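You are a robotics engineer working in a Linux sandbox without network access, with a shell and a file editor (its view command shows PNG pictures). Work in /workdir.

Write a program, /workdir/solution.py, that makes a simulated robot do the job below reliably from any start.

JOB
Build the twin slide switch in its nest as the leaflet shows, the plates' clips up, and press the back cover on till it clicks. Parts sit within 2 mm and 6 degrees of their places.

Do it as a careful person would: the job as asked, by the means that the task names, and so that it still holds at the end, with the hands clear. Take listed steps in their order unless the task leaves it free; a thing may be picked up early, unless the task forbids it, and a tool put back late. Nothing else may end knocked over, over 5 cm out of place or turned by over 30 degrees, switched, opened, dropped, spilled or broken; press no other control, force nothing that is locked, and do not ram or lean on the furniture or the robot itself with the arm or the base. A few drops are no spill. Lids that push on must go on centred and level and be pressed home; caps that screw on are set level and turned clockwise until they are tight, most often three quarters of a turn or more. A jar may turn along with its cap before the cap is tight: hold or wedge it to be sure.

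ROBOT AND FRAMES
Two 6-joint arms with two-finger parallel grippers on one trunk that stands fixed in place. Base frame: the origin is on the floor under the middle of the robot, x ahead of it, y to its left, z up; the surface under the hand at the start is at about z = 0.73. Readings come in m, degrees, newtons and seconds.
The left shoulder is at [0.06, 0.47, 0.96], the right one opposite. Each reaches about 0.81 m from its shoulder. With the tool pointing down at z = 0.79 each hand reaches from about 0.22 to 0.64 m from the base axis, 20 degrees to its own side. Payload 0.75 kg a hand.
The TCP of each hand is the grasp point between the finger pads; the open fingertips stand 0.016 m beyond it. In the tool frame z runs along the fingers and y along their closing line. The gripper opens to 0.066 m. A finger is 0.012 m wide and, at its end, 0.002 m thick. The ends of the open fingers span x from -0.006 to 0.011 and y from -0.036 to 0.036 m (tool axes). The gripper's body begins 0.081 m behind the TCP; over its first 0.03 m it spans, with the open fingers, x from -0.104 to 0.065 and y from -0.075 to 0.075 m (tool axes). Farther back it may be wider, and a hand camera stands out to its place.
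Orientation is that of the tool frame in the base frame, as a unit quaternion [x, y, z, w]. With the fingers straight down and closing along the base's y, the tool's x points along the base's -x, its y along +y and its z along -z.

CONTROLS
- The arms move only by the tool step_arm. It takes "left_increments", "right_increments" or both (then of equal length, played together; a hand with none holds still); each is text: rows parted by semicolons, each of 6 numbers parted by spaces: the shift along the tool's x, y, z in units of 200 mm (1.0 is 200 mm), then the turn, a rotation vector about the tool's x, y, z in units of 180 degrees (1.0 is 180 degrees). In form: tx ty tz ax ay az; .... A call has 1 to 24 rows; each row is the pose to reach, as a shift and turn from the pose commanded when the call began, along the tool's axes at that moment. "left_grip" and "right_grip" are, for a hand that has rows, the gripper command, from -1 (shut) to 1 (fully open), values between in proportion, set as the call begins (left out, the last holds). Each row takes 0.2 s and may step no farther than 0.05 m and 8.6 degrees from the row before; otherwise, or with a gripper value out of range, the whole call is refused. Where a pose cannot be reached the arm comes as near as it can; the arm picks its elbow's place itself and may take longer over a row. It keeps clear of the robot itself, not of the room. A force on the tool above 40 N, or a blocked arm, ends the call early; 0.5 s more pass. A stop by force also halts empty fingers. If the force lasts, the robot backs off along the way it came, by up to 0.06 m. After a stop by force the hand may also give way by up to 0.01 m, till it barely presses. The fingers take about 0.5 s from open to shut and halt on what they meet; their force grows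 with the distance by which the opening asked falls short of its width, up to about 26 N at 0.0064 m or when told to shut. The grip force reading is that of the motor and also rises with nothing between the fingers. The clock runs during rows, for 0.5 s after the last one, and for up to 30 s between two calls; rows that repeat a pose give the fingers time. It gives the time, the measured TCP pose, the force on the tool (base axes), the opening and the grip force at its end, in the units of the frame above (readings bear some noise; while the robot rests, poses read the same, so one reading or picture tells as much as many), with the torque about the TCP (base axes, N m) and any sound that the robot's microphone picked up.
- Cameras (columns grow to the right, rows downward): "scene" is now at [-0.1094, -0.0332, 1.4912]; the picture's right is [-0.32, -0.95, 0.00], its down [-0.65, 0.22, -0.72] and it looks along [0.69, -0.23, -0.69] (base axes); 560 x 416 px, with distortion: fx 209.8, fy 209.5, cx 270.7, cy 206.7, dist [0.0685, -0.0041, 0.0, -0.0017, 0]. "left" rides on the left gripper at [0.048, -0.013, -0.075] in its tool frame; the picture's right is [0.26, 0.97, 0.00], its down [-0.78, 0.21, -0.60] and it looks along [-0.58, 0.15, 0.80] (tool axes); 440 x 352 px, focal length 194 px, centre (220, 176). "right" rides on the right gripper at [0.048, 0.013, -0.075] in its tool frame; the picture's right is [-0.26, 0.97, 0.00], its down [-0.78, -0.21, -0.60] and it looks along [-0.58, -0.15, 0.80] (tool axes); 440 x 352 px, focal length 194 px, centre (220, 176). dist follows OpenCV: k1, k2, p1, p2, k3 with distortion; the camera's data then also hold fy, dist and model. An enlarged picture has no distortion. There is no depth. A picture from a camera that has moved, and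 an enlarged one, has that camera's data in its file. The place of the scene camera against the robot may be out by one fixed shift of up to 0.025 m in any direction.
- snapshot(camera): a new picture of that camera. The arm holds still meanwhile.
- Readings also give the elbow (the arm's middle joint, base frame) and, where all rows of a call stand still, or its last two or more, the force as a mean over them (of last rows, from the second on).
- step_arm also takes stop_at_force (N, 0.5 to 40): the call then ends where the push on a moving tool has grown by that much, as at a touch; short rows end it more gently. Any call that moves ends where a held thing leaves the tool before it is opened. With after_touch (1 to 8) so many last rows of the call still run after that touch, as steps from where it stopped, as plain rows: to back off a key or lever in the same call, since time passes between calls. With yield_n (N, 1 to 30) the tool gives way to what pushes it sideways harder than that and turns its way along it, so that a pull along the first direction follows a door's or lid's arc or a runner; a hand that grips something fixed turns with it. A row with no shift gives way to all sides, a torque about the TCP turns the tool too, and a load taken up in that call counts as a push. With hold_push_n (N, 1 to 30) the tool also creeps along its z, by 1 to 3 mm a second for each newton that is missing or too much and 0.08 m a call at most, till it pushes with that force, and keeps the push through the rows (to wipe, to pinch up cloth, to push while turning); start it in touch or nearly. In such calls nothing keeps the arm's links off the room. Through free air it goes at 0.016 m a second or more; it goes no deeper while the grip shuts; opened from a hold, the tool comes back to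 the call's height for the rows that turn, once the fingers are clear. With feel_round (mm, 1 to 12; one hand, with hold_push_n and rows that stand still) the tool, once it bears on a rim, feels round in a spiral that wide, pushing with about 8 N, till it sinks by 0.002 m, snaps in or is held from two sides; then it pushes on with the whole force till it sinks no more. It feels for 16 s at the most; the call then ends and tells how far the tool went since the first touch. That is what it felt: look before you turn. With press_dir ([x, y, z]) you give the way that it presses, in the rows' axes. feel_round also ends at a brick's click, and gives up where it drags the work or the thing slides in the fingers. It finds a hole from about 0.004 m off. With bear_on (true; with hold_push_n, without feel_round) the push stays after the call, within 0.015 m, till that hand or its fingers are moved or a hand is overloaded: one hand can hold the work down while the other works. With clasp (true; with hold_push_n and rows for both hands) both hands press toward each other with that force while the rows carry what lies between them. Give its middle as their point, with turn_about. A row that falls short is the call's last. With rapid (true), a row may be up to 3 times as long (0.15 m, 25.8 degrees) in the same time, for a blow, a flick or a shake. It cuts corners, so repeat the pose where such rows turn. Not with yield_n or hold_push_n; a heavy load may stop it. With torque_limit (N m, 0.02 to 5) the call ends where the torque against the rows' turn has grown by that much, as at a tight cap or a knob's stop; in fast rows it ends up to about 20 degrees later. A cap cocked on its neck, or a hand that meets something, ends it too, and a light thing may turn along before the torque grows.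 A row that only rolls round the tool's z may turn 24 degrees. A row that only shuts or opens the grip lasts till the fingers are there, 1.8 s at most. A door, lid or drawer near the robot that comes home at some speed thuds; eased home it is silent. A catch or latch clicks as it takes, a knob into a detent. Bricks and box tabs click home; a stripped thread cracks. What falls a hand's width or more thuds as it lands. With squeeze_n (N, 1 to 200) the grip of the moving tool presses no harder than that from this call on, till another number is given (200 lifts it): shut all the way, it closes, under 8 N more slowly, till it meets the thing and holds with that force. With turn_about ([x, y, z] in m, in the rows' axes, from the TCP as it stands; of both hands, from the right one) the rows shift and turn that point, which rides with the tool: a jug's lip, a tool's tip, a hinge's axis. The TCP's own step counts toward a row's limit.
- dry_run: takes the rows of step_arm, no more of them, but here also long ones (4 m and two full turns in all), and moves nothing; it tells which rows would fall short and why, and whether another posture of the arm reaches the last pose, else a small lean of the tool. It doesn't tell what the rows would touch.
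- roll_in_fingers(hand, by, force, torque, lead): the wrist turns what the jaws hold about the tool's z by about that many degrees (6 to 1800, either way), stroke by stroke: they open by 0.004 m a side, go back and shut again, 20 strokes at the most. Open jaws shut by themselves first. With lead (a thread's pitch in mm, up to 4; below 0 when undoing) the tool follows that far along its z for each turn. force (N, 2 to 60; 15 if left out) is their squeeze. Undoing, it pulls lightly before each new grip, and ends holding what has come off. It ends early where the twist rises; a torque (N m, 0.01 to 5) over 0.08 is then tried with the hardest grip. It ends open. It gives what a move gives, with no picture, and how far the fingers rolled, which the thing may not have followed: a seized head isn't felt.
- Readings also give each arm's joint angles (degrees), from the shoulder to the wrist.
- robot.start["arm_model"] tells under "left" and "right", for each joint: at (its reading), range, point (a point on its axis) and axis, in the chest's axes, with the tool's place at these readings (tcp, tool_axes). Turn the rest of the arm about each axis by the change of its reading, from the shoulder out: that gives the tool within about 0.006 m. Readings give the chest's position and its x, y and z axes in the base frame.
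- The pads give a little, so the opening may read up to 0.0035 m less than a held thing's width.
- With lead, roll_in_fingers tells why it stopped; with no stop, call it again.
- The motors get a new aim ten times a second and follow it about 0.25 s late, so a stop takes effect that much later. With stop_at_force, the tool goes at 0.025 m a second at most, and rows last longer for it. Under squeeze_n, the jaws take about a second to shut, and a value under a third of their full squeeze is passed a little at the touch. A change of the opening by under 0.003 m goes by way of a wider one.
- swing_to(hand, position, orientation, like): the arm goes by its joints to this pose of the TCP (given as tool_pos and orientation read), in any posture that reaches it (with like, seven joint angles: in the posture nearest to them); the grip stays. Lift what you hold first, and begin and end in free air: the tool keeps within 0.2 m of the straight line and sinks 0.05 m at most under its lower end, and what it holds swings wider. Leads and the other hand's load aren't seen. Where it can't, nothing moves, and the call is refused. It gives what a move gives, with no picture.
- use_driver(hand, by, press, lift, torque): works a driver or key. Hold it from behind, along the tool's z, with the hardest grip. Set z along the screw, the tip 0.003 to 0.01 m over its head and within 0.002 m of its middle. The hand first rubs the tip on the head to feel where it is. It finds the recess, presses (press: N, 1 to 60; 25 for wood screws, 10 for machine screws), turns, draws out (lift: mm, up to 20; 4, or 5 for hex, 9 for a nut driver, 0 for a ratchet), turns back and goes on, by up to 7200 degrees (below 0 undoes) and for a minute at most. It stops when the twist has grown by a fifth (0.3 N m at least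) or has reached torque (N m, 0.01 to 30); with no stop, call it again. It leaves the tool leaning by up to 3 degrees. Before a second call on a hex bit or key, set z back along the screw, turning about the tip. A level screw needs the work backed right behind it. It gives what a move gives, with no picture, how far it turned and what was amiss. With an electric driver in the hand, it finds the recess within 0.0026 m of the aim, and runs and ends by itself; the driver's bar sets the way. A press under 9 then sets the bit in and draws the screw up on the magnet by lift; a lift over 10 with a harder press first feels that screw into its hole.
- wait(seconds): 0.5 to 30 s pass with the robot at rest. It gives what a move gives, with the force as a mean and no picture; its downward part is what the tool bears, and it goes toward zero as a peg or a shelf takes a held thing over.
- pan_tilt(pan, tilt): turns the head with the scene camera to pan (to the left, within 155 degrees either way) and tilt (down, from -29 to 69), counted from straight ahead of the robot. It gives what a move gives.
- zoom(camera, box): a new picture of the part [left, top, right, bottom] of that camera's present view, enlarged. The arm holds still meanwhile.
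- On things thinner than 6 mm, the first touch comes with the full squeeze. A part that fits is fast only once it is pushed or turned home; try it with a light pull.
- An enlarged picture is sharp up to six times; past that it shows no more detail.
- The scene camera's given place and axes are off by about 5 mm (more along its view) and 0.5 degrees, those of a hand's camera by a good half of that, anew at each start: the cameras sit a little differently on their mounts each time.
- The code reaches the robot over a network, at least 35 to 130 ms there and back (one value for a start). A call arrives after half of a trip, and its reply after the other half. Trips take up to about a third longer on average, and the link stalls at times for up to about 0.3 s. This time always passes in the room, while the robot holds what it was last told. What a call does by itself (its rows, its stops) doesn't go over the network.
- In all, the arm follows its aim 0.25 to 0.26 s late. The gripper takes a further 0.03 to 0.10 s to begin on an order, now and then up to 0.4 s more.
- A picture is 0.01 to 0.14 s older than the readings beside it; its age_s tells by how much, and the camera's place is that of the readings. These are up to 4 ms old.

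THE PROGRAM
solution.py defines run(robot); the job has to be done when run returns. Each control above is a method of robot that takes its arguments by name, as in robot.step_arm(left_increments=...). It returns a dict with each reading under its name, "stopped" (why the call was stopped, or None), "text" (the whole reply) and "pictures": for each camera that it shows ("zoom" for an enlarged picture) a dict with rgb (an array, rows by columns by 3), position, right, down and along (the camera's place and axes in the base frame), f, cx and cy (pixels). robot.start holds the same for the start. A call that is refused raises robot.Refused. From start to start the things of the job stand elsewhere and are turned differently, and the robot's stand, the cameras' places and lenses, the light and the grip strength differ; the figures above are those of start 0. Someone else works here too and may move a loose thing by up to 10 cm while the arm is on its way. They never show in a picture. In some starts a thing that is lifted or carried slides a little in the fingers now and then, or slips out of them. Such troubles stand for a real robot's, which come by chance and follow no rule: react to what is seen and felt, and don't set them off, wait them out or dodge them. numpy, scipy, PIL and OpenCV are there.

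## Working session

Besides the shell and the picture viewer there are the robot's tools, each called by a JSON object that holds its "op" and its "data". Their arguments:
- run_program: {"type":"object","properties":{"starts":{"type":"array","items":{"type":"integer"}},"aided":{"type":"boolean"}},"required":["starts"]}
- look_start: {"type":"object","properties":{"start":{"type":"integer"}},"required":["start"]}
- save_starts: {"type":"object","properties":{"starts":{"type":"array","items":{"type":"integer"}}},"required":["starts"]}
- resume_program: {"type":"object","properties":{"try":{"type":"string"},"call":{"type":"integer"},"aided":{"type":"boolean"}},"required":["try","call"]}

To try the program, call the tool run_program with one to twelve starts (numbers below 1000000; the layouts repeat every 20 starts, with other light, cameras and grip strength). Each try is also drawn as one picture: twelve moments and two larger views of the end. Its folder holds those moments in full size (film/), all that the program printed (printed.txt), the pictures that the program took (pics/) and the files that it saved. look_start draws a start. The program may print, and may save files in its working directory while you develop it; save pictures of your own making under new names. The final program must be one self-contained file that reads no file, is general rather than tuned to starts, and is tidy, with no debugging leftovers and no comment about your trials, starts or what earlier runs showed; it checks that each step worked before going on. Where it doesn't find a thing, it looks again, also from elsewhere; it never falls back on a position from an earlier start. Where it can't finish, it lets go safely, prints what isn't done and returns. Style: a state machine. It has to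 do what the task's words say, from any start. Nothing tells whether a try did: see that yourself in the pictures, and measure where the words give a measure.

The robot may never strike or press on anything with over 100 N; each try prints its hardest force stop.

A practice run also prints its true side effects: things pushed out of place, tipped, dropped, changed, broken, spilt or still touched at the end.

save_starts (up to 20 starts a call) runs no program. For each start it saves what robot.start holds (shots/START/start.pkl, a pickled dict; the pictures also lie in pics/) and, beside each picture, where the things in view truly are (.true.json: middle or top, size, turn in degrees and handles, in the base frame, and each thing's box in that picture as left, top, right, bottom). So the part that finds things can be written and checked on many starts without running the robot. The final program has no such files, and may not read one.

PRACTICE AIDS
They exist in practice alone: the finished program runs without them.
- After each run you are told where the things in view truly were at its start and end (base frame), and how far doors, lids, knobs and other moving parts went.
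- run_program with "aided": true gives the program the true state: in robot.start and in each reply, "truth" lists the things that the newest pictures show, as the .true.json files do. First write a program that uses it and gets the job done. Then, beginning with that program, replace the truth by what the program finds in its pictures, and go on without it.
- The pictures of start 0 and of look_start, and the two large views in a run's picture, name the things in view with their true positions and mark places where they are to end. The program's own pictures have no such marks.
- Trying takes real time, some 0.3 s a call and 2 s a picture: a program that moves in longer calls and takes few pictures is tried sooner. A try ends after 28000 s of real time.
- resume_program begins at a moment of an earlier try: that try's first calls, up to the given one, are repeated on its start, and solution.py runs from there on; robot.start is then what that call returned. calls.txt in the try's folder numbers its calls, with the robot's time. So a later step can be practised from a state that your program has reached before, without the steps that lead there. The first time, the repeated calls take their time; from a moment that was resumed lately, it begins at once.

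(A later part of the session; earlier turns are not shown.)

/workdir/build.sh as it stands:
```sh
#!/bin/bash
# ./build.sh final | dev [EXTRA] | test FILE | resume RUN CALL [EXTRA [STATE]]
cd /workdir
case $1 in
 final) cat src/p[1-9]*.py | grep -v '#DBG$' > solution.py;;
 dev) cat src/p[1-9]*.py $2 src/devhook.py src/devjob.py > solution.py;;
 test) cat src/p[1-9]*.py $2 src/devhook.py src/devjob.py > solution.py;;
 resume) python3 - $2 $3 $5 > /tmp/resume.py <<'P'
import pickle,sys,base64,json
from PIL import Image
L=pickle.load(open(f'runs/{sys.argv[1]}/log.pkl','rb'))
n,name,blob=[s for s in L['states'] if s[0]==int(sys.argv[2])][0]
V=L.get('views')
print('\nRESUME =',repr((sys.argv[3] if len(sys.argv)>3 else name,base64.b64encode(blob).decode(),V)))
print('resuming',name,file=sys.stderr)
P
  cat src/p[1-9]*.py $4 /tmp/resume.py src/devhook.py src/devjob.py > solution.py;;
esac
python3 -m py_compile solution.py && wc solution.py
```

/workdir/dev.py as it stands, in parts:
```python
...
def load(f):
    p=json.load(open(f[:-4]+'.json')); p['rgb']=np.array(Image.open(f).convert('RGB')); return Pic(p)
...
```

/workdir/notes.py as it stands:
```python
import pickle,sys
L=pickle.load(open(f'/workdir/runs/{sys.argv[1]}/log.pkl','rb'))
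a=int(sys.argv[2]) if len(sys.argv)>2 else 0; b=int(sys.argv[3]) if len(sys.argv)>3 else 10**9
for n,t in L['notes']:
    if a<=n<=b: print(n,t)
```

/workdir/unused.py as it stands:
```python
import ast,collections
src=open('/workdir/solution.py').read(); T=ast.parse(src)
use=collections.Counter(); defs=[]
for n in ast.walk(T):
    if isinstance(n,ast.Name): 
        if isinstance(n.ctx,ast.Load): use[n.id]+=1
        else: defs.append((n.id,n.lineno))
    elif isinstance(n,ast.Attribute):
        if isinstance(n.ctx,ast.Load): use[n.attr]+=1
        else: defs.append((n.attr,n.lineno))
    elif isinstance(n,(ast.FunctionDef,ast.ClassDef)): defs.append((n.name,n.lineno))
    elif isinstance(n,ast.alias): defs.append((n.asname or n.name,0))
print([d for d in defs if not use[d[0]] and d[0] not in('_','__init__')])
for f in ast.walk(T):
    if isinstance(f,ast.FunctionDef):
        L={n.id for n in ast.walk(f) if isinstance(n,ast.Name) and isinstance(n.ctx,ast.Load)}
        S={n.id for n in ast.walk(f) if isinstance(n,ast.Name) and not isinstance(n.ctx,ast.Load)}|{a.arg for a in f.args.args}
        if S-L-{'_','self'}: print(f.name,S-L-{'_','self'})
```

{"op": "run_program", "data": {"starts": [111000,111101,111202,111304,111405,111506,111607,111709,111812,111913,112016,112118], "aided": true}}

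```text
start 111000: the program ran to its end; ended at 704 s after 425 calls; force stops 0; side effects: none; picture: runs/043_start111000/film.png
truly, at the start (base frame, m): slide switch frame middle [0.368, 0.173, 0.74], turned 2.0 degrees; green slider middle [0.574, 0.242, 0.738], turned -120.0 degrees; red slider middle [0.54, 0.102, 0.742], turned 35.0 degrees; staked switch plate middle [0.484, -0.096, 0.742], turned -77.0 degrees; terminal block middle [0.473, 0.142, 0.739], turned -177.0 degrees; staked switch plate middle [0.519, -0.105, 0.746], turned -90.0 degrees; terminal block middle [0.592, -0.293, 0.739], turned 67.0 degrees; back cover middle [0.3, -0.075, 0.742], turned -18.0 degrees; nest insert middle [0.465, -0.395, 0.737], turned -94.0 degrees; leaflet middle [0.73, -0.033, 0.863], turned -95.0 degrees; guide pillar middle [0.65, -0.34, 0.78], turned -90.0 degrees
truly, at the end (base frame, m): slide switch frame middle [0.49, 0.02, 0.756], turned 90.0 degrees; green slider middle [0.472, 0.02, 0.748], turned 90.0 degrees; red slider middle [0.509, 0.021, 0.748], turned -90.0 degrees; staked switch plate middle [0.473, 0.02, 0.76], turned -90.0 degrees; terminal block middle [0.508, 0.02, 0.772], turned 90.0 degrees; terminal block middle [0.473, 0.02, 0.772], turned 90.0 degrees; back cover middle [0.49, 0.02, 0.763], turned 90.0 degrees; die spring middle [0.46, -0.695, 0.752], turned -90.0 degrees; nest insert middle [0.465, -0.395, 0.737], turned -94.0 degrees; die spring middle [0.46, -0.76, 0.752], turned -90.0 degrees
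The switch is built and its cover has clicked home.

start 111101: the program ran to its end; ended at 660 s after 419 calls; force stops 0; side effects: none; picture: runs/043_start111101/film.png
truly, at the start (base frame, m): slide switch frame middle [0.346, 0.13, 0.74], turned 150.0 degrees; green slider middle [0.552, 0.124, 0.742], turned 116.0 degrees; red slider middle [0.563, 0.062, 0.742], turned 144.0 degrees; staked switch plate middle [0.471, -0.005, 0.746], turned -90.0 degrees; terminal block middle [0.407, -0.139, 0.739], turned 132.0 degrees; staked switch plate middle [0.509, -0.01, 0.743], turned -91.0 degrees; terminal block middle [0.401, 0.051, 0.739], turned -10.0 degrees; back cover middle [0.527, -0.148, 0.742], turned -122.0 degrees; nest insert middle [0.465, -0.295, 0.737], turned -94.0 degrees
truly, at the end (base frame, m): slide switch frame middle [0.49, 0.12, 0.756], turned 90.0 degrees; green slider middle [0.472, 0.12, 0.748], turned 90.0 degrees; red slider middle [0.508, 0.12, 0.748], turned 90.0 degrees; terminal block middle [0.472, 0.119, 0.772], turned 90.0 degrees; terminal block middle [0.508, 0.12, 0.772], turned -90.0 degrees; back cover middle [0.49, 0.12, 0.763], turned 90.0 degrees; die spring middle [0.46, -0.595, 0.752], turned -90.0 degrees; die spring middle [0.46, -0.66, 0.752], turned -90.0 degrees
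The switch is built and its cover has clicked home.

start 111202: the program ran to its end; ended at 737 s after 434 calls; force stops 0; side effects: none; picture: runs/043_start111202/film.png
truly, at the start (base frame, m): slide switch frame middle [0.31, -0.069, 0.74], turned 56.0 degrees; green slider middle [0.596, 0.107, 0.742], turned -168.0 degrees; red slider middle [0.436, 0.152, 0.742], turned -10.0 degrees; staked switch plate middle [0.483, -0.118, 0.742], turned -101.0 degrees; terminal block middle [0.414, 0.083, 0.739], turned 94.0 degrees; staked switch plate middle [0.518, -0.118, 0.746], turned -92.0 degrees; terminal block middle [0.594, -0.1, 0.739], turned -172.0 degrees; back cover middle [0.546, -0.371, 0.742], turned 16.0 degrees; leaflet middle [0.746, 0.041, 0.863], turned -93.0 degrees; nest insert middle [0.465, -0.395, 0.737], turned -94.0 degrees
truly, at the end (base frame, m): slide switch frame middle [0.49, 0.02, 0.756], turned 90.0 degrees; green slider middle [0.472, 0.02, 0.748], turned 90.0 degrees; red slider middle [0.507, 0.02, 0.748], turned -90.0 degrees; staked switch plate middle [0.472, 0.02, 0.76], turned -90.0 degrees; terminal block middle [0.508, 0.02, 0.772], turned 90.0 degrees; staked switch plate middle [0.507, 0.019, 0.76], turned -90.0 degrees; terminal block middle [0.472, 0.02, 0.772], turned -90.0 degrees; back cover middle [0.49, 0.02, 0.763], turned 90.0 degrees; die spring middle [0.46, -0.695, 0.752], turned -90.0 degrees; nest insert middle [0.465, -0.395, 0.737], turned -94.0 degrees; die spring middle [0.46, -0.76, 0.752], turned -90.0 degrees
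The switch is built and its cover has clicked home.

start 111304: the program ran to its end; ended at 632 s after 381 calls; force stops 0; side effects: none; picture: runs/043_start111304/film.png
truly, at the start (base frame, m): slide switch frame middle [0.384, -0.095, 0.74], turned 30.0 degrees; green slider middle [0.415, 0.011, 0.742], turned -104.0 degrees; red slider middle [0.554, -0.111, 0.742], turned 22.0 degrees; staked switch plate middle [0.471, -0.205, 0.746], turned -90.0 degrees; terminal block middle [0.618, -0.194, 0.739], turned -88.0 degrees; staked switch plate middle [0.519, -0.205, 0.746], turned -90.0 degrees; terminal block middle [0.379, -0.21, 0.739], turned -109.0 degrees; back cover middle [0.484, -0.355, 0.742], turned -154.0 degrees; nest insert middle [0.465, -0.495, 0.737], turned -94.0 degrees; guide pillar middle [0.65, -0.44, 0.78], turned -90.0 degrees; guide pillar middle [0.65, -0.48, 0.78], turned -90.0 degrees; staking punch middle [0.65, -0.52, 0.758], turned -90.0 degrees; staking punch middle [0.65, -0.56, 0.758], turned -90.0 degrees; leaflet middle [0.747, -0.124, 0.863], turned -89.0 degrees
truly, at the end (base frame, m): slide switch frame middle [0.49, -0.08, 0.756], turned -90.0 degrees; green slider middle [0.471, -0.081, 0.748], turned -90.0 degrees; staked switch plate middle [0.507, -0.08, 0.76], turned -90.0 degrees; terminal block middle [0.472, -0.08, 0.772], turned -90.0 degrees; terminal block middle [0.508, -0.08, 0.772], turned -90.0 degrees; back cover middle [0.49, -0.08, 0.763], turned 90.0 degrees; nest insert middle [0.465, -0.495, 0.737], turned -94.0 degrees; die spring middle [0.46, -0.795, 0.752], turned -90.0 degrees
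the switch plate does not sit right yet
The switch is built and its cover has clicked home.

start 111405: the program ran to its end; ended at 800 s after 469 calls; force stops 0; side effects: none; picture: runs/043_start111405/film.png
truly, at the start (base frame, m): slide switch frame middle [0.257, 0.137, 0.74], turned -173.0 degrees; green slider middle [0.459, 0.322, 0.742], turned 149.0 degrees; red slider middle [0.557, -0.015, 0.742], turned -12.0 degrees; staked switch plate middle [0.472, -0.111, 0.746], turned -86.0 degrees; terminal block middle [0.351, 0.013, 0.739], turned -102.0 degrees; staked switch plate middle [0.519, -0.105, 0.746], turned -90.0 degrees; terminal block middle [0.326, -0.114, 0.739], turned -81.0 degrees; back cover middle [0.542, -0.221, 0.742], turned 134.0 degrees; nest insert middle [0.465, -0.395, 0.737], turned -94.0 degrees; guide pillar middle [0.65, -0.34, 0.78], turned -90.0 degrees; guide pillar middle [0.65, -0.38, 0.78], turned -90.0 degrees; staking punch middle [0.65, -0.42, 0.758], turned -90.0 degrees
truly, at the end (base frame, m): slide switch frame middle [0.49, 0.02, 0.756], turned 90.0 degrees; green slider middle [0.472, 0.02, 0.748], turned -89.0 degrees; staked switch plate middle [0.507, 0.019, 0.76], turned -90.0 degrees; terminal block middle [0.507, 0.02, 0.772], turned -90.0 degrees; staked switch plate middle [0.472, 0.02, 0.76], turned -90.0 degrees; terminal block middle [0.472, 0.019, 0.772], turned -90.0 degrees; back cover middle [0.49, 0.02, 0.763], turned 90.0 degrees; die spring middle [0.46, -0.695, 0.752], turned -90.0 degrees; nest insert middle [0.465, -0.395, 0.737], turned -94.0 degrees; die spring middle [0.46, -0.76, 0.752], turned -90.0 degrees
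the switch plate does not sit right yet
The switch is built and its cover has clicked home.

start 111506: the program ran to its end; ended at 845 s after 501 calls; force stops 0; side effects: none; picture: runs/043_start111506/film.png
truly, at the start (base frame, m): slide switch frame middle [0.379, -0.151, 0.74], turned 7.0 degrees; green slider middle [0.486, 0.077, 0.745], turned -30.0 degrees; red slider middle [0.554, 0.188, 0.742], turned 102.0 degrees; staked switch plate middle [0.481, -0.049, 0.743], turned -83.0 degrees; terminal block middle [0.365, -0.244, 0.739], turned -30.0 degrees; staked switch plate middle [0.518, -0.046, 0.746], turned -92.0 degrees; terminal block middle [0.363, 0.069, 0.739], turned 139.0 degrees; back cover middle [0.502, -0.206, 0.742], turned -103.0 degrees; nest insert middle [0.465, -0.345, 0.737], turned -94.0 degrees
truly, at the end (base frame, m): slide switch frame middle [0.49, 0.07, 0.756], turned 90.0 degrees; green slider middle [0.471, 0.072, 0.748], turned -90.0 degrees; red slider middle [0.507, 0.071, 0.748], turned 90.0 degrees; terminal block middle [0.472, 0.07, 0.772], turned -90.0 degrees; terminal block middle [0.507, 0.07, 0.772], turned -90.0 degrees; back cover middle [0.49, 0.07, 0.763], turned -90.0 degrees; die spring middle [0.46, -0.645, 0.752], turned -90.0 degrees; die spring middle [0.46, -0.71, 0.752], turned -90.0 degrees; nest insert middle [0.465, -0.345, 0.737], turned -94.0 degrees
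The switch is built and its cover has clicked home.

start 111607: the program ran to its end; ended at 851 s after 485 calls; force stops 0; side effects: none; picture: runs/043_start111607/film.png
truly, at the start (base frame, m): slide switch frame middle [0.484, 0.238, 0.74], turned -74.0 degrees; green slider middle [0.55, 0.421, 0.742], turned -25.0 degrees; red slider middle [0.395, 0.088, 0.742], turned 46.0 degrees; staked switch plate middle [0.481, 0.002, 0.743], turned -88.0 degrees; terminal block middle [0.584, -0.123, 0.739], turned 17.0 degrees; staked switch plate middle [0.519, -0.005, 0.746], turned -90.0 degrees; terminal block middle [0.481, -0.233, 0.739], turned 180.0 degrees; back cover middle [0.294, 0.056, 0.742], turned -139.0 degrees; nest insert middle [0.465, -0.295, 0.737], turned -94.0 degrees; guide pillar middle [0.65, -0.24, 0.78], turned -90.0 degrees; guide pillar middle [0.65, -0.28, 0.78], turned -90.0 degrees; leaflet middle [0.772, 0.045, 0.863], turned -100.0 degrees
truly, at the end (base frame, m): slide switch frame middle [0.49, 0.12, 0.756], turned -90.0 degrees; red slider middle [0.508, 0.12, 0.748], turned -90.0 degrees; staked switch plate middle [0.472, 0.12, 0.76], turned -90.0 degrees; terminal block middle [0.471, 0.121, 0.772], turned -90.0 degrees; terminal block middle [0.508, 0.121, 0.772], turned -90.0 degrees; back cover middle [0.49, 0.12, 0.763], turned -90.0 degrees; die spring middle [0.46, -0.595, 0.752], turned -90.0 degrees; die spring middle [0.46, -0.66, 0.752], turned -90.0 degrees
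The switch is built and its cover has clicked home.

start 111709: the program ran to its end; ended at 760 s after 427 calls; force stops 0; side effects: none; picture: runs/043_start111709/film.png
truly, at the start (base frame, m): slide switch frame middle [0.376, 0.111, 0.74], turned -35.0 degrees; green slider middle [0.605, 0.135, 0.742], turned 59.0 degrees; red slider middle [0.416, 0.286, 0.742], turned 38.0 degrees; staked switch plate middle [0.487, -0.056, 0.738], turned -87.0 degrees; terminal block middle [0.582, -0.1, 0.739], turned 24.0 degrees; staked switch plate middle [0.519, -0.055, 0.746], turned -90.0 degrees; terminal block middle [0.355, -0.004, 0.739], turned 138.0 degrees; back cover middle [0.379, -0.095, 0.742], turned -151.0 degrees; nest insert middle [0.465, -0.345, 0.737], turned -94.0 degrees; guide pillar middle [0.65, -0.29, 0.78], turned -90.0 degrees; guide pillar middle [0.65, -0.33, 0.78], turned -90.0 degrees; leaflet middle [0.762, 0.076, 0.863], turned -85.0 degrees
truly, at the end (base frame, m): slide switch frame middle [0.49, 0.07, 0.756], turned 91.0 degrees; green slider middle [0.472, 0.069, 0.748], turned 91.0 degrees; red slider middle [0.508, 0.07, 0.748], turned 90.0 degrees; staked switch plate middle [0.508, 0.07, 0.76], turned -90.0 degrees; terminal block middle [0.473, 0.07, 0.772], turned 91.0 degrees; staked switch plate middle [0.472, 0.069, 0.76], turned -89.0 degrees; terminal block middle [0.508, 0.069, 0.772], turned 91.0 degrees; back cover middle [0.49, 0.07, 0.763], turned -89.0 degrees; die spring middle [0.46, -0.645, 0.752], turned -90.0 degrees; die spring middle [0.46, -0.71, 0.752], turned -90.0 degrees; nest insert middle [0.465, -0.345, 0.737], turned -94.0 degrees
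The switch is built and its cover has clicked home.

start 111812: the program ran to its end; ended at 654 s after 409 calls; force stops 0; side effects: none; picture: runs/043_start111812/film.png
truly, at the start (base frame, m): slide switch frame middle [0.378, 0.023, 0.74], turned 101.0 degrees; green slider middle [0.477, 0.228, 0.742], turned -149.0 degrees; red slider middle [0.464, -0.145, 0.742], turned 58.0 degrees; staked switch plate middle [0.471, -0.205, 0.746], turned -90.0 degrees; terminal block middle [0.474, -0.349, 0.739], turned 18.0 degrees; staked switch plate middle [0.503, -0.201, 0.738], turned -89.0 degrees; terminal block middle [0.405, -0.293, 0.739], turned 35.0 degrees; back cover middle [0.294, -0.349, 0.742], turned -66.0 degrees; nest insert middle [0.465, -0.495, 0.737], turned -94.0 degrees; guide pillar middle [0.65, -0.44, 0.78], turned -90.0 degrees; guide pillar middle [0.65, -0.48, 0.78], turned -90.0 degrees; staking punch middle [0.65, -0.52, 0.758], turned -90.0 degrees; staking punch middle [0.65, -0.56, 0.758], turned -90.0 degrees; die spring middle [0.46, -0.795, 0.752], turned -90.0 degrees
truly, at the end (base frame, m): slide switch frame middle [0.49, -0.08, 0.756], turned 90.0 degrees; green slider middle [0.471, -0.081, 0.748], turned 90.0 degrees; red slider middle [0.508, -0.08, 0.748], turned -90.0 degrees; staked switch plate middle [0.508, -0.08, 0.76], turned -90.0 degrees; terminal block middle [0.508, -0.08, 0.772], turned -90.0 degrees; staked switch plate middle [0.471, -0.081, 0.76], turned -90.0 degrees; terminal block middle [0.472, -0.081, 0.772], turned -90.0 degrees; back cover middle [0.49, -0.08, 0.763], turned -90.0 degrees; nest insert middle [0.465, -0.495, 0.737], turned -94.0 degrees;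 die spring middle [0.46, -0.795, 0.752], turned -90.0 degrees
The switch is built and its cover has clicked home.

start 111913: the program ran to its end; ended at 843 s after 478 calls; force stops 0; side effects: none; picture: runs/043_start111913/film.png
truly, at the start (base frame, m): slide switch frame middle [0.505, 0.199, 0.74], turned 163.0 degrees; green slider middle [0.522, 0.133, 0.737], turned 176.0 degrees; red slider middle [0.621, 0.142, 0.742], turned 97.0 degrees; staked switch plate middle [0.485, -0.059, 0.738], turned -92.0 degrees; terminal block middle [0.304, 0.043, 0.739], turned -94.0 degrees; staked switch plate middle [0.519, -0.055, 0.746], turned -90.0 degrees; terminal block middle [0.385, 0.086, 0.739], turned 41.0 degrees; back cover middle [0.589, -0.169, 0.742], turned -39.0 degrees; nest insert middle [0.465, -0.345, 0.737], turned -94.0 degrees; guide pillar middle [0.65, -0.29, 0.78], turned -90.0 degrees; guide pillar middle [0.65, -0.33, 0.78], turned -90.0 degrees
truly, at the end (base frame, m): slide switch frame middle [0.49, 0.069, 0.756], turned 90.0 degrees; green slider middle [0.472, 0.069, 0.748], turned -90.0 degrees; red slider middle [0.509, 0.068, 0.748], turned -90.0 degrees; staked switch plate middle [0.472, 0.069, 0.76], turned -90.0 degrees; terminal block middle [0.472, 0.069, 0.772], turned 90.0 degrees; terminal block middle [0.508, 0.07, 0.772], turned -90.0 degrees; back cover middle [0.49, 0.069, 0.763], turned 90.0 degrees; die spring middle [0.46, -0.645, 0.752], turned -90.0 degrees; die spring middle [0.46, -0.71, 0.752], turned -90.0 degrees; nest insert middle [0.465, -0.345, 0.737], turned -94.0 degrees
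The switch is built and its cover has clicked home.

start 112016: the program ran to its end; ended at 708 s after 429 calls; force stops 0; side effects: none; picture: runs/043_start112016/film.png
truly, at the start (base frame, m): slide switch frame middle [0.448, 0.277, 0.74], turned 127.0 degrees; green slider middle [0.567, -0.134, 0.742], turned -137.0 degrees; red slider middle [0.361, -0.155, 0.742], turned 5.0 degrees; staked switch plate middle [0.471, -0.205, 0.746], turned -90.0 degrees; terminal block middle [0.574, 0.026, 0.739], turned 110.0 degrees; staked switch plate middle [0.506, -0.195, 0.738], turned -93.0 degrees; terminal block middle [0.573, -0.319, 0.739], turned 86.0 degrees; back cover middle [0.302, -0.41, 0.742], turned -122.0 degrees; leaflet middle [0.732, -0.139, 0.863], turned -95.0 degrees
truly, at the end (base frame, m): slide switch frame middle [0.49, -0.081, 0.756], turned -90.0 degrees; terminal block middle [0.472, -0.08, 0.772], turned 90.0 degrees; staked switch plate middle [0.471, -0.081, 0.76], turned -90.0 degrees; terminal block middle [0.507, -0.081, 0.772], turned 90.0 degrees; back cover middle [0.49, -0.081, 0.763], turned 90.0 degrees; nest insert middle [0.465, -0.495, 0.737], turned -94.0 degrees; die spring middle [0.46, -0.795, 0.752], turned -90.0 degrees
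The switch is built and its cover has clicked home.

start 112118: the program ran to its end; ended at 809 s after 476 calls; force stops 0; side effects: none; picture: runs/043_start112118/film.png
truly, at the start (base frame, m): slide switch frame middle [0.333, 0.112, 0.74], turned -149.0 degrees; green slider middle [0.511, 0.151, 0.738], turned -176.0 degrees; red slider middle [0.417, 0.084, 0.742], turned -136.0 degrees; staked switch plate middle [0.472, -0.055, 0.746], turned -85.0 degrees; terminal block middle [0.411, -0.001, 0.739], turned -121.0 degrees; staked switch plate middle [0.519, -0.055, 0.746], turned -90.0 degrees; terminal block middle [0.416, -0.131, 0.739], turned -93.0 degrees; back cover middle [0.562, -0.219, 0.742], turned -170.0 degrees; leaflet middle [0.693, 0.18, 0.863], turned -93.0 degrees; nest insert middle [0.465, -0.345, 0.737], turned -94.0 degrees; guide pillar middle [0.65, -0.29, 0.78], turned -90.0 degrees
truly, at the end (base frame, m): slide switch frame middle [0.49, 0.07, 0.756], turned 90.0 degrees; green slider middle [0.471, 0.071, 0.748], turned 90.0 degrees; red slider middle [0.508, 0.07, 0.748], turned -90.0 degrees; staked switch plate middle [0.507, 0.069, 0.76], turned -90.0 degrees; terminal block middle [0.508, 0.07, 0.772], turned -90.0 degrees; staked switch plate middle [0.472, 0.07, 0.76], turned -90.0 degrees; terminal block middle [0.472, 0.07, 0.772], turned -90.0 degrees; back cover middle [0.49, 0.07, 0.763], turned -90.0 degrees; die spring middle [0.46, -0.645, 0.752], turned -90.0 degrees; die spring middle [0.46, -0.71, 0.752], turned -90.0 degrees; nest insert middle [0.465, -0.345, 0.737], turned -94.0 degrees; punch plate middle [0.56, -0.685, 0.743], turned -87.0 degrees
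the switch plate does not sit right yet
The switch is built and its cover has clicked home.
```

```bash
cd /workdir && python3 fin.py $(ls runs | grep '^043_') && cat sl.py && python3 sl.py $(ls runs | grep '^043_') 2>&1 | tail -40
```

```text
043_start111000   F0,0 Sf1,1 Sn0,0 Pf0,1 Pn1,0 Tf0,0 Tn1,0 C0,0
043_start111101   F0,0 Sf0,0 Sn0,0 Pf0,0 Pn0,0 Tf0,0 Tn0,-1 C0,0
043_start111202   F0,0 Sf-1,0 Sn0,0 Pf-1,-1 Pn0,0 Tf0,0 Tn0,0 C0,0
043_start111304   F0,0 Sf0,0 Sn-1,-1 Pf-1,0 Pn0,-1 Tf0,0 Tn0,0 C0,0
043_start111405   F0,0 Sf-1,-1 Sn0,0 Pf-1,-1 Pn0,0 Tf-1,0 Tn0,-1 C0,0
043_start111506   F0,0 Sn-1,2* Sf-1,1 Pf-1,1 Pn0,1 Tf-1,0 Tn0,0 C0,0
043_start111607   F0,0 Sf0,0 Sn-1,1 Pf0,0 Pn0,0 Tf0,1 Tn-1,1 C0,0
043_start111709   F0,0 Sf0,0 Sn0,-1 Pf0,0 Pn0,-1 Tf0,-1 Tn1,0 C0,0
043_start111812   F0,0 Sf0,0 Sn-1,-1 Pf0,0 Pn-1,-1 Tf0,0 Tn0,-1 C0,0
043_start111913   F0,-1 Sf1,-2* Sn0,-1 Pf0,-1 Pn0,-1 Tf0,0 Tn0,-1 C0,-1
043_start112016   F0,-1 Sf-1,-1 Sn-1,-1 Pf-1,0 Pn-1,-1 Tf-1,-1 Tn0,0 C0,-1
043_start112118   F0,0 Sf0,0 Sn-1,1 Pf-1,-1 Pn0,0 Tf0,0 Tn0,0 C0,0
# slides in the fingers and troubles
import pickle,numpy as np,sys,re,os
for r in sys.argv[1:]:
    if not os.path.exists(f'runs/{r}/log.pkl'): continue
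    L=pickle.load(open(f'runs/{r}/log.pkl','rb')); part=st=''; o=''
    for n,t in L['notes']:
        if t.startswith('  part '): part=t.split()[1]
        if t[0]!=' ': st=t.split()[0]
        m=re.match(r'  in hand q (\S+) moved \[(.*)\]',t)
        if m:
            v=np.array(m.group(2).split(),float)
            if np.linalg.norm(v[:3])>2 or np.linalg.norm(v[3:])>6: o+=f' {n}:{part}/{st[:4]}{np.round(v).astype(int).tolist()}'.replace(', ',',')
        if 'TROUBLE' in t or 'HEARD' in t and 'snap' not in t: o+=f' {n}:!{t.strip()[8:50]}!'
    if o: print(r,o)
043_start111304  253:terminal/ALIG[-1,0,2,0,0,0] 288:terminal/SET_[-1,0,5,0,0,0]
043_start111405  109:red/LIFT[-1,0,0,-2,6,1]
043_start111607  140:green/ALIG[0,0,2,0,0,0] 398:terminal/ALIG[0,0,2,0,0,0]
043_start111812  51:frame/ALIG[-1,0,4,0,0,0] 123:green/SET_[0,0,4,0,0,0] 200:switch/ENGA[-2,0,2,0,0,0]
043_start112016  54:frame/SET_[0,0,7,0,0,0] 235:switch/SET_[0,0,3,0,0,0]
```

```bash
cd /workdir && cat drift.py; python3 drift.py 043_start111506 043_start111913; python3 - <<'E'
import pickle
L=pickle.load(open('runs/043_start111506/log.pkl','rb'))
for c in L['calls'][::-1]:
    if c[2].get('truth'): print(c[2]['truth'][:2]); break
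E
```

```text
# per plate: felt offset, picture offset, truth y over time, circles of its terminal
import pickle,numpy as np,sys,re
for r in sys.argv[1:]:
    L=pickle.load(open(f'/workdir/runs/{r}/log.pkl','rb'))
    cov=[x for c in L['calls'][::-1] for x in c[2].get('truth',[]) if 'frame' in x['name']]
    if not cov: continue
    y0=round((cov[0]['centre'][1]*1e3+80)/50)*50-80
    ev=[]
    last={}
    for i,c in enumerate(L['calls']):
        for x in c[2].get('truth',[]):
            p=np.round(np.array(x['centre'])*1e3); k=[w for w in('frame','plate') if w in x['name'] and 'punch' not in x['name']]
            if not k or abs(p[1]-y0)>12 or abs(p[0]-490)>28 or p[2]>762: continue
            key='F' if k[0]=='frame' else 'Pf' if p[0]>490 else 'Pn'
            v=int(p[1]-y0)
            if last.get(key)!=v: ev.append((i+0.1,'%s=%d'%(key,v))); last[key]=v
    for i,t in L['notes']:
        if t.startswith('  SEATED'):
            m=re.search(r'\[\s*(\S+)',t); ev.append((i+0.2,'|%s(%.1f)|'%(t.split()[1][:3]+t.split()[2][:2],float(m.group(1)))))
        if 'FELT round' in t: ev.append((i,'o'))
        if 'CENTRE off' in t: ev.append((i,'c'+t.split()[2]))
        if 'CENTRE wide' in t: ev.append((i,'w'+t.split()[2]))
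        if t.startswith('PRESS'): ev.append((i,'PRESS'))
    s=' '.join(e for i,e in sorted(ev,key=lambda e:e[0]))
    s=s[s.find('|gresl'):]
    print(r[4:],re.sub(r'(o )+',lambda m:'o%d '%(len(m.group(0))//2),s))
start111506 |gresl(0.0)| Pf=-1 Pf=-2 F=1 Pf=0 w0.6 Pf=-1 c1.5 c0.7 F=0 Pf=0 c-0.5 Pf=1 c-1.1 F=1 c-0.2 F=0 |swipl(-0.5)| Pn=0 Pn=2 w-0.1 Pn=0 c0.7 c0.1 Pn=1 Pf=0 |swipl(-0.7)| |terbl(0.3)| |terbl(-0.2)| Pf=1 Pf=0 Pf=1 |bacco(0.0)| PRESS
start111913 |gresl(0.1)| Pf=-1 w0.7 c1.0 c0.7 c0.0 Pf=0 |swipl(0.4)| Pn=0 F=-1 Pn=-1 Pf=-1 w0.0 F=0 Pn=0 Pf=0 c0.1 Pn=-1 |swipl(0.4)| Pf=-1 F=1 Pn=0 Pf=0 F=0 |terbl(-1.5)| |terbl(-0.2)| Pn=-1 Pn=0 Pn=-1 Pf=-1 Pf=0 |bacco(0.7)| PRESS c0.6 c-0.0 F=-1 Pf=-1 F=0 F=-1
[{'name': 'slide switch frame', 'centre': [0.49, 0.07, 0.756], 'size': [0.059, 0.063, 0.021], 'yaw': 90.0, 'tilt': 0, 'foot_top_z': [0.746, 0.767]}, {'name': 'green slider', 'centre': [0.471, 0.072, 0.748], 'size': [0.042, 0.017, 0.025], 'yaw': -90.0, 'tilt': 0, 'foot_top_z': [0.736, 0.761]}]
```

```bash
cd /workdir && for r in 043_start111506 043_start111913; do echo $r; python3 notes.py $r | grep -E "SEATED|CENTRE|COVER|frame q" | cut -c1-150 | awk '/SEATED|CENTRE|COVER/ || NR%1==0' | grep -vE "frame q" ; done
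```

```text
043_start111506
157   SEATED red slider q 0.83 [-0.56 -0.03  0.02 -0.01 -0.01 -0.2 ]
190   SEATED green slider q 0.82 [ 0.02  0.7   0.02 -0.   -0.    0.17]
251   CENTRE wide 0.6 at 0.3
253 CENTRE t=419
253   CENTRE off 1.5
254   CENTRE off 0.7
255   CENTRE off -0.5
256   CENTRE off -1.1
257   CENTRE off -0.2
261   SEATED switch plate q 0.85 [-0.48  0.12  0.05  0.01 -0.   -0.29]
321   CENTRE wide -0.1 at -0.0
323 CENTRE t=564
323   CENTRE off 0.7
324   CENTRE off 0.1
328   SEATED switch plate q 0.72 [-0.69  0.46 -0.02  0.01  0.01 -0.15]
358   SEATED terminal block q 0.62 [ 0.28 -0.18 -0.01 -0.   -0.01  0.61]
420   SEATED terminal block q 0.68 [-0.25  0.01  0.06  0.   -0.03  0.09]
484   SEATED back cover q 0.93 [0.01 0.01 0.08 0.08 0.   0.52]
485 CHECK_COVER t=820
487   COVER q 0.89 [0.04 0.   0.42]
497 CHECK_COVER t=835
499   COVER q 0.87 [-0.42  0.24 -0.66]
043_start111913
138   SEATED red slider q 0.76 [ 0.27 -0.17  0.    0.01 -0.   -0.84]
199   SEATED green slider q 0.77 [ 0.13 -0.01  0.01  0.    0.01 -0.29]
258   CENTRE wide 0.7 at -1.2
260 CENTRE t=458
260   CENTRE off 1.0
261   CENTRE off 0.7
262   CENTRE off 0.0
266   SEATED switch plate q 0.82 [ 0.42 -0.47  0.02  0.01 -0.01 -0.  ]
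327   CENTRE wide 0.0 at 0.1
329 CENTRE t=595
329   CENTRE off 0.1
333   SEATED switch plate q 0.83 [ 0.44 -0.28  0.02  0.    0.    0.7 ]
365   SEATED terminal block q 0.77 [-1.46 -0.45  0.03 -0.01  0.04  0.19]
397   SEATED terminal block q 0.66 [-0.17 -0.39  0.04  0.03  0.01 -0.11]
460   SEATED back cover q 0.82 [ 0.71  0.1  -0.01  0.26  0.    0.17]
461 CHECK_COVER t=810
463   COVER q 0.78 [-0.07  0.63  0.31]
467   CENTRE off 0.6
468   CENTRE off -0.0
474 CHECK_COVER t=832
476   COVER q 0.75 [ 0.27 -0.36 -0.51]
```

```bash
cd /workdir && python3 fin.py $(ls runs | grep -E '^0(39|41|42|43)_') > /tmp/fin.txt; cat > a_.py <<'E'
import re,numpy as np,collections
H=collections.defaultdict(collections.Counter)
for l in open('/tmp/fin.txt'):
    if 'BAD' in l: continue
    d={m[0]:np.array([int(m[1]),int(m[2])]) for m in re.findall(r' ([FSPTC][fn]?)(-?\d+),(-?\d+)',l)}
    for k,v in d.items():
        H[k[0]+' x'][v[0]]+=1; H[k[0]+' y'][v[1]]+=1
    for s in 'fn':
        H['S-P y'][(d['S'+s]-d['P'+s])[1]]+=1
        H['S-F y'][(d['S'+s]-d['F'])[1]]+=1
        H['P-F y'][(d['P'+s]-d['F'])[1]]+=1
for k,c in H.items():
    v=np.array(list(c.elements()))
    print(k,{int(a):b for a,b in sorted(c.items())},'mean %.2f sd %.2f'%(v.mean(),np.sqrt(max(v.var()-1/12,0))))
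E
python3 a_.py; grep '\*' /tmp/fin.txt | cut -c1-140
```

```text
F x {-1: 2, 0: 20, 1: 1} mean -0.04 sd 0.21
F y {-1: 2, 0: 21} mean -0.09 sd 0.00
S x {-1: 18, 0: 22, 1: 6} mean -0.26 sd 0.61
S y {-2: 1, -1: 8, 0: 29, 1: 7, 2: 1} mean -0.02 sd 0.65
P x {-1: 13, 0: 29, 1: 4} mean -0.20 sd 0.50
P y {-1: 10, 0: 29, 1: 7} mean -0.07 sd 0.53
T x {-1: 10, 0: 28, 1: 8} mean -0.04 sd 0.55
T y {-1: 10, 0: 29, 1: 7} mean -0.07 sd 0.53
C x {-1: 2, 0: 20, 1: 1} mean -0.04 sd 0.21
C y {-1: 2, 0: 21} mean -0.09 sd 0.00
S-P y {-1: 5, 0: 34, 1: 7} mean 0.04 sd 0.42
S-F y {-1: 6, 0: 32, 1: 7, 2: 1} mean 0.07 sd 0.53
P-F y {-1: 7, 0: 31, 1: 8} mean 0.02 sd 0.49
041_start109519  BAD staked switch plate yaw 87.0 tilt 27 BAD count Pn-4,-12,-20*
043_start111506   F0,0 Sn-1,2* Sf-1,1 Pf-1,1 Pn0,1 Tf-1,0 Tn0,0 C0,0
043_start111913   F0,-1 Sf1,-2* Sn0,-1 Pf0,-1 Pn0,-1 Tf0,0 Tn0,-1 C0,-1
```

```bash
cd /workdir; ./build.sh final; awk 'length>120' solution.py; python3 unused.py; grep -nE "dbg|DBG|trace\(|enter\(|open\(|pickle|truth|start [0-9]|run [0-9]" solution.py; python3 -m pyflakes solution.py 2>&1 | head; head -30 runs/043_start111000/calls.txt | cut -c1-200; ls runs/043_start111000 runs/043_start111000/pics | head -30
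```

```text
 1833 12341 97754 solution.py
[]
python3.13: No module named pyflakes
1 0.8 s swing_to
2 1.8 s wait
3 1.9 s zoom
4 2.7 s swing_to
5 3.8 s wait
6 3.8 s zoom
7 9.4 s step_arm
8 11.9 s step_arm
9 17.3 s step_arm
10 20.1 s step_arm
11 21.1 s pan_tilt
12 21.2 s snapshot
13 21.2 s zoom
14 21.4 s zoom
15 21.6 s zoom
16 21.8 s zoom
17 22.2 s zoom
18 22.6 s zoom
19 22.8 s zoom
20 31.2 s step_arm
21 33.9 s step_arm
22 35.0 s wait
23 35.0 s zoom
24 41.2 s step_arm
25 42.2 s wait
26 42.2 s zoom
27 49.9 s step_arm
28 51.9 s step_arm
29 57.3 s step_arm
30 60.2 s step_arm
runs/043_start111000:
calls.txt
film
film.png
log.pkl
pics
printed.txt
solution.py

runs/043_start111000/pics:
000_left.json
000_left.png
000_right.json
000_right.png
000_scene.json
000_scene.png
003_zoom.json
003_zoom.png
006_zoom.json
006_zoom.png
014_scene.json
014_scene.png
015_zoom.json
015_zoom.png
016_zoom.json
016_zoom.png
017_zoom.json
017_zoom.png
018_zoom.json
018_zoom.png
```

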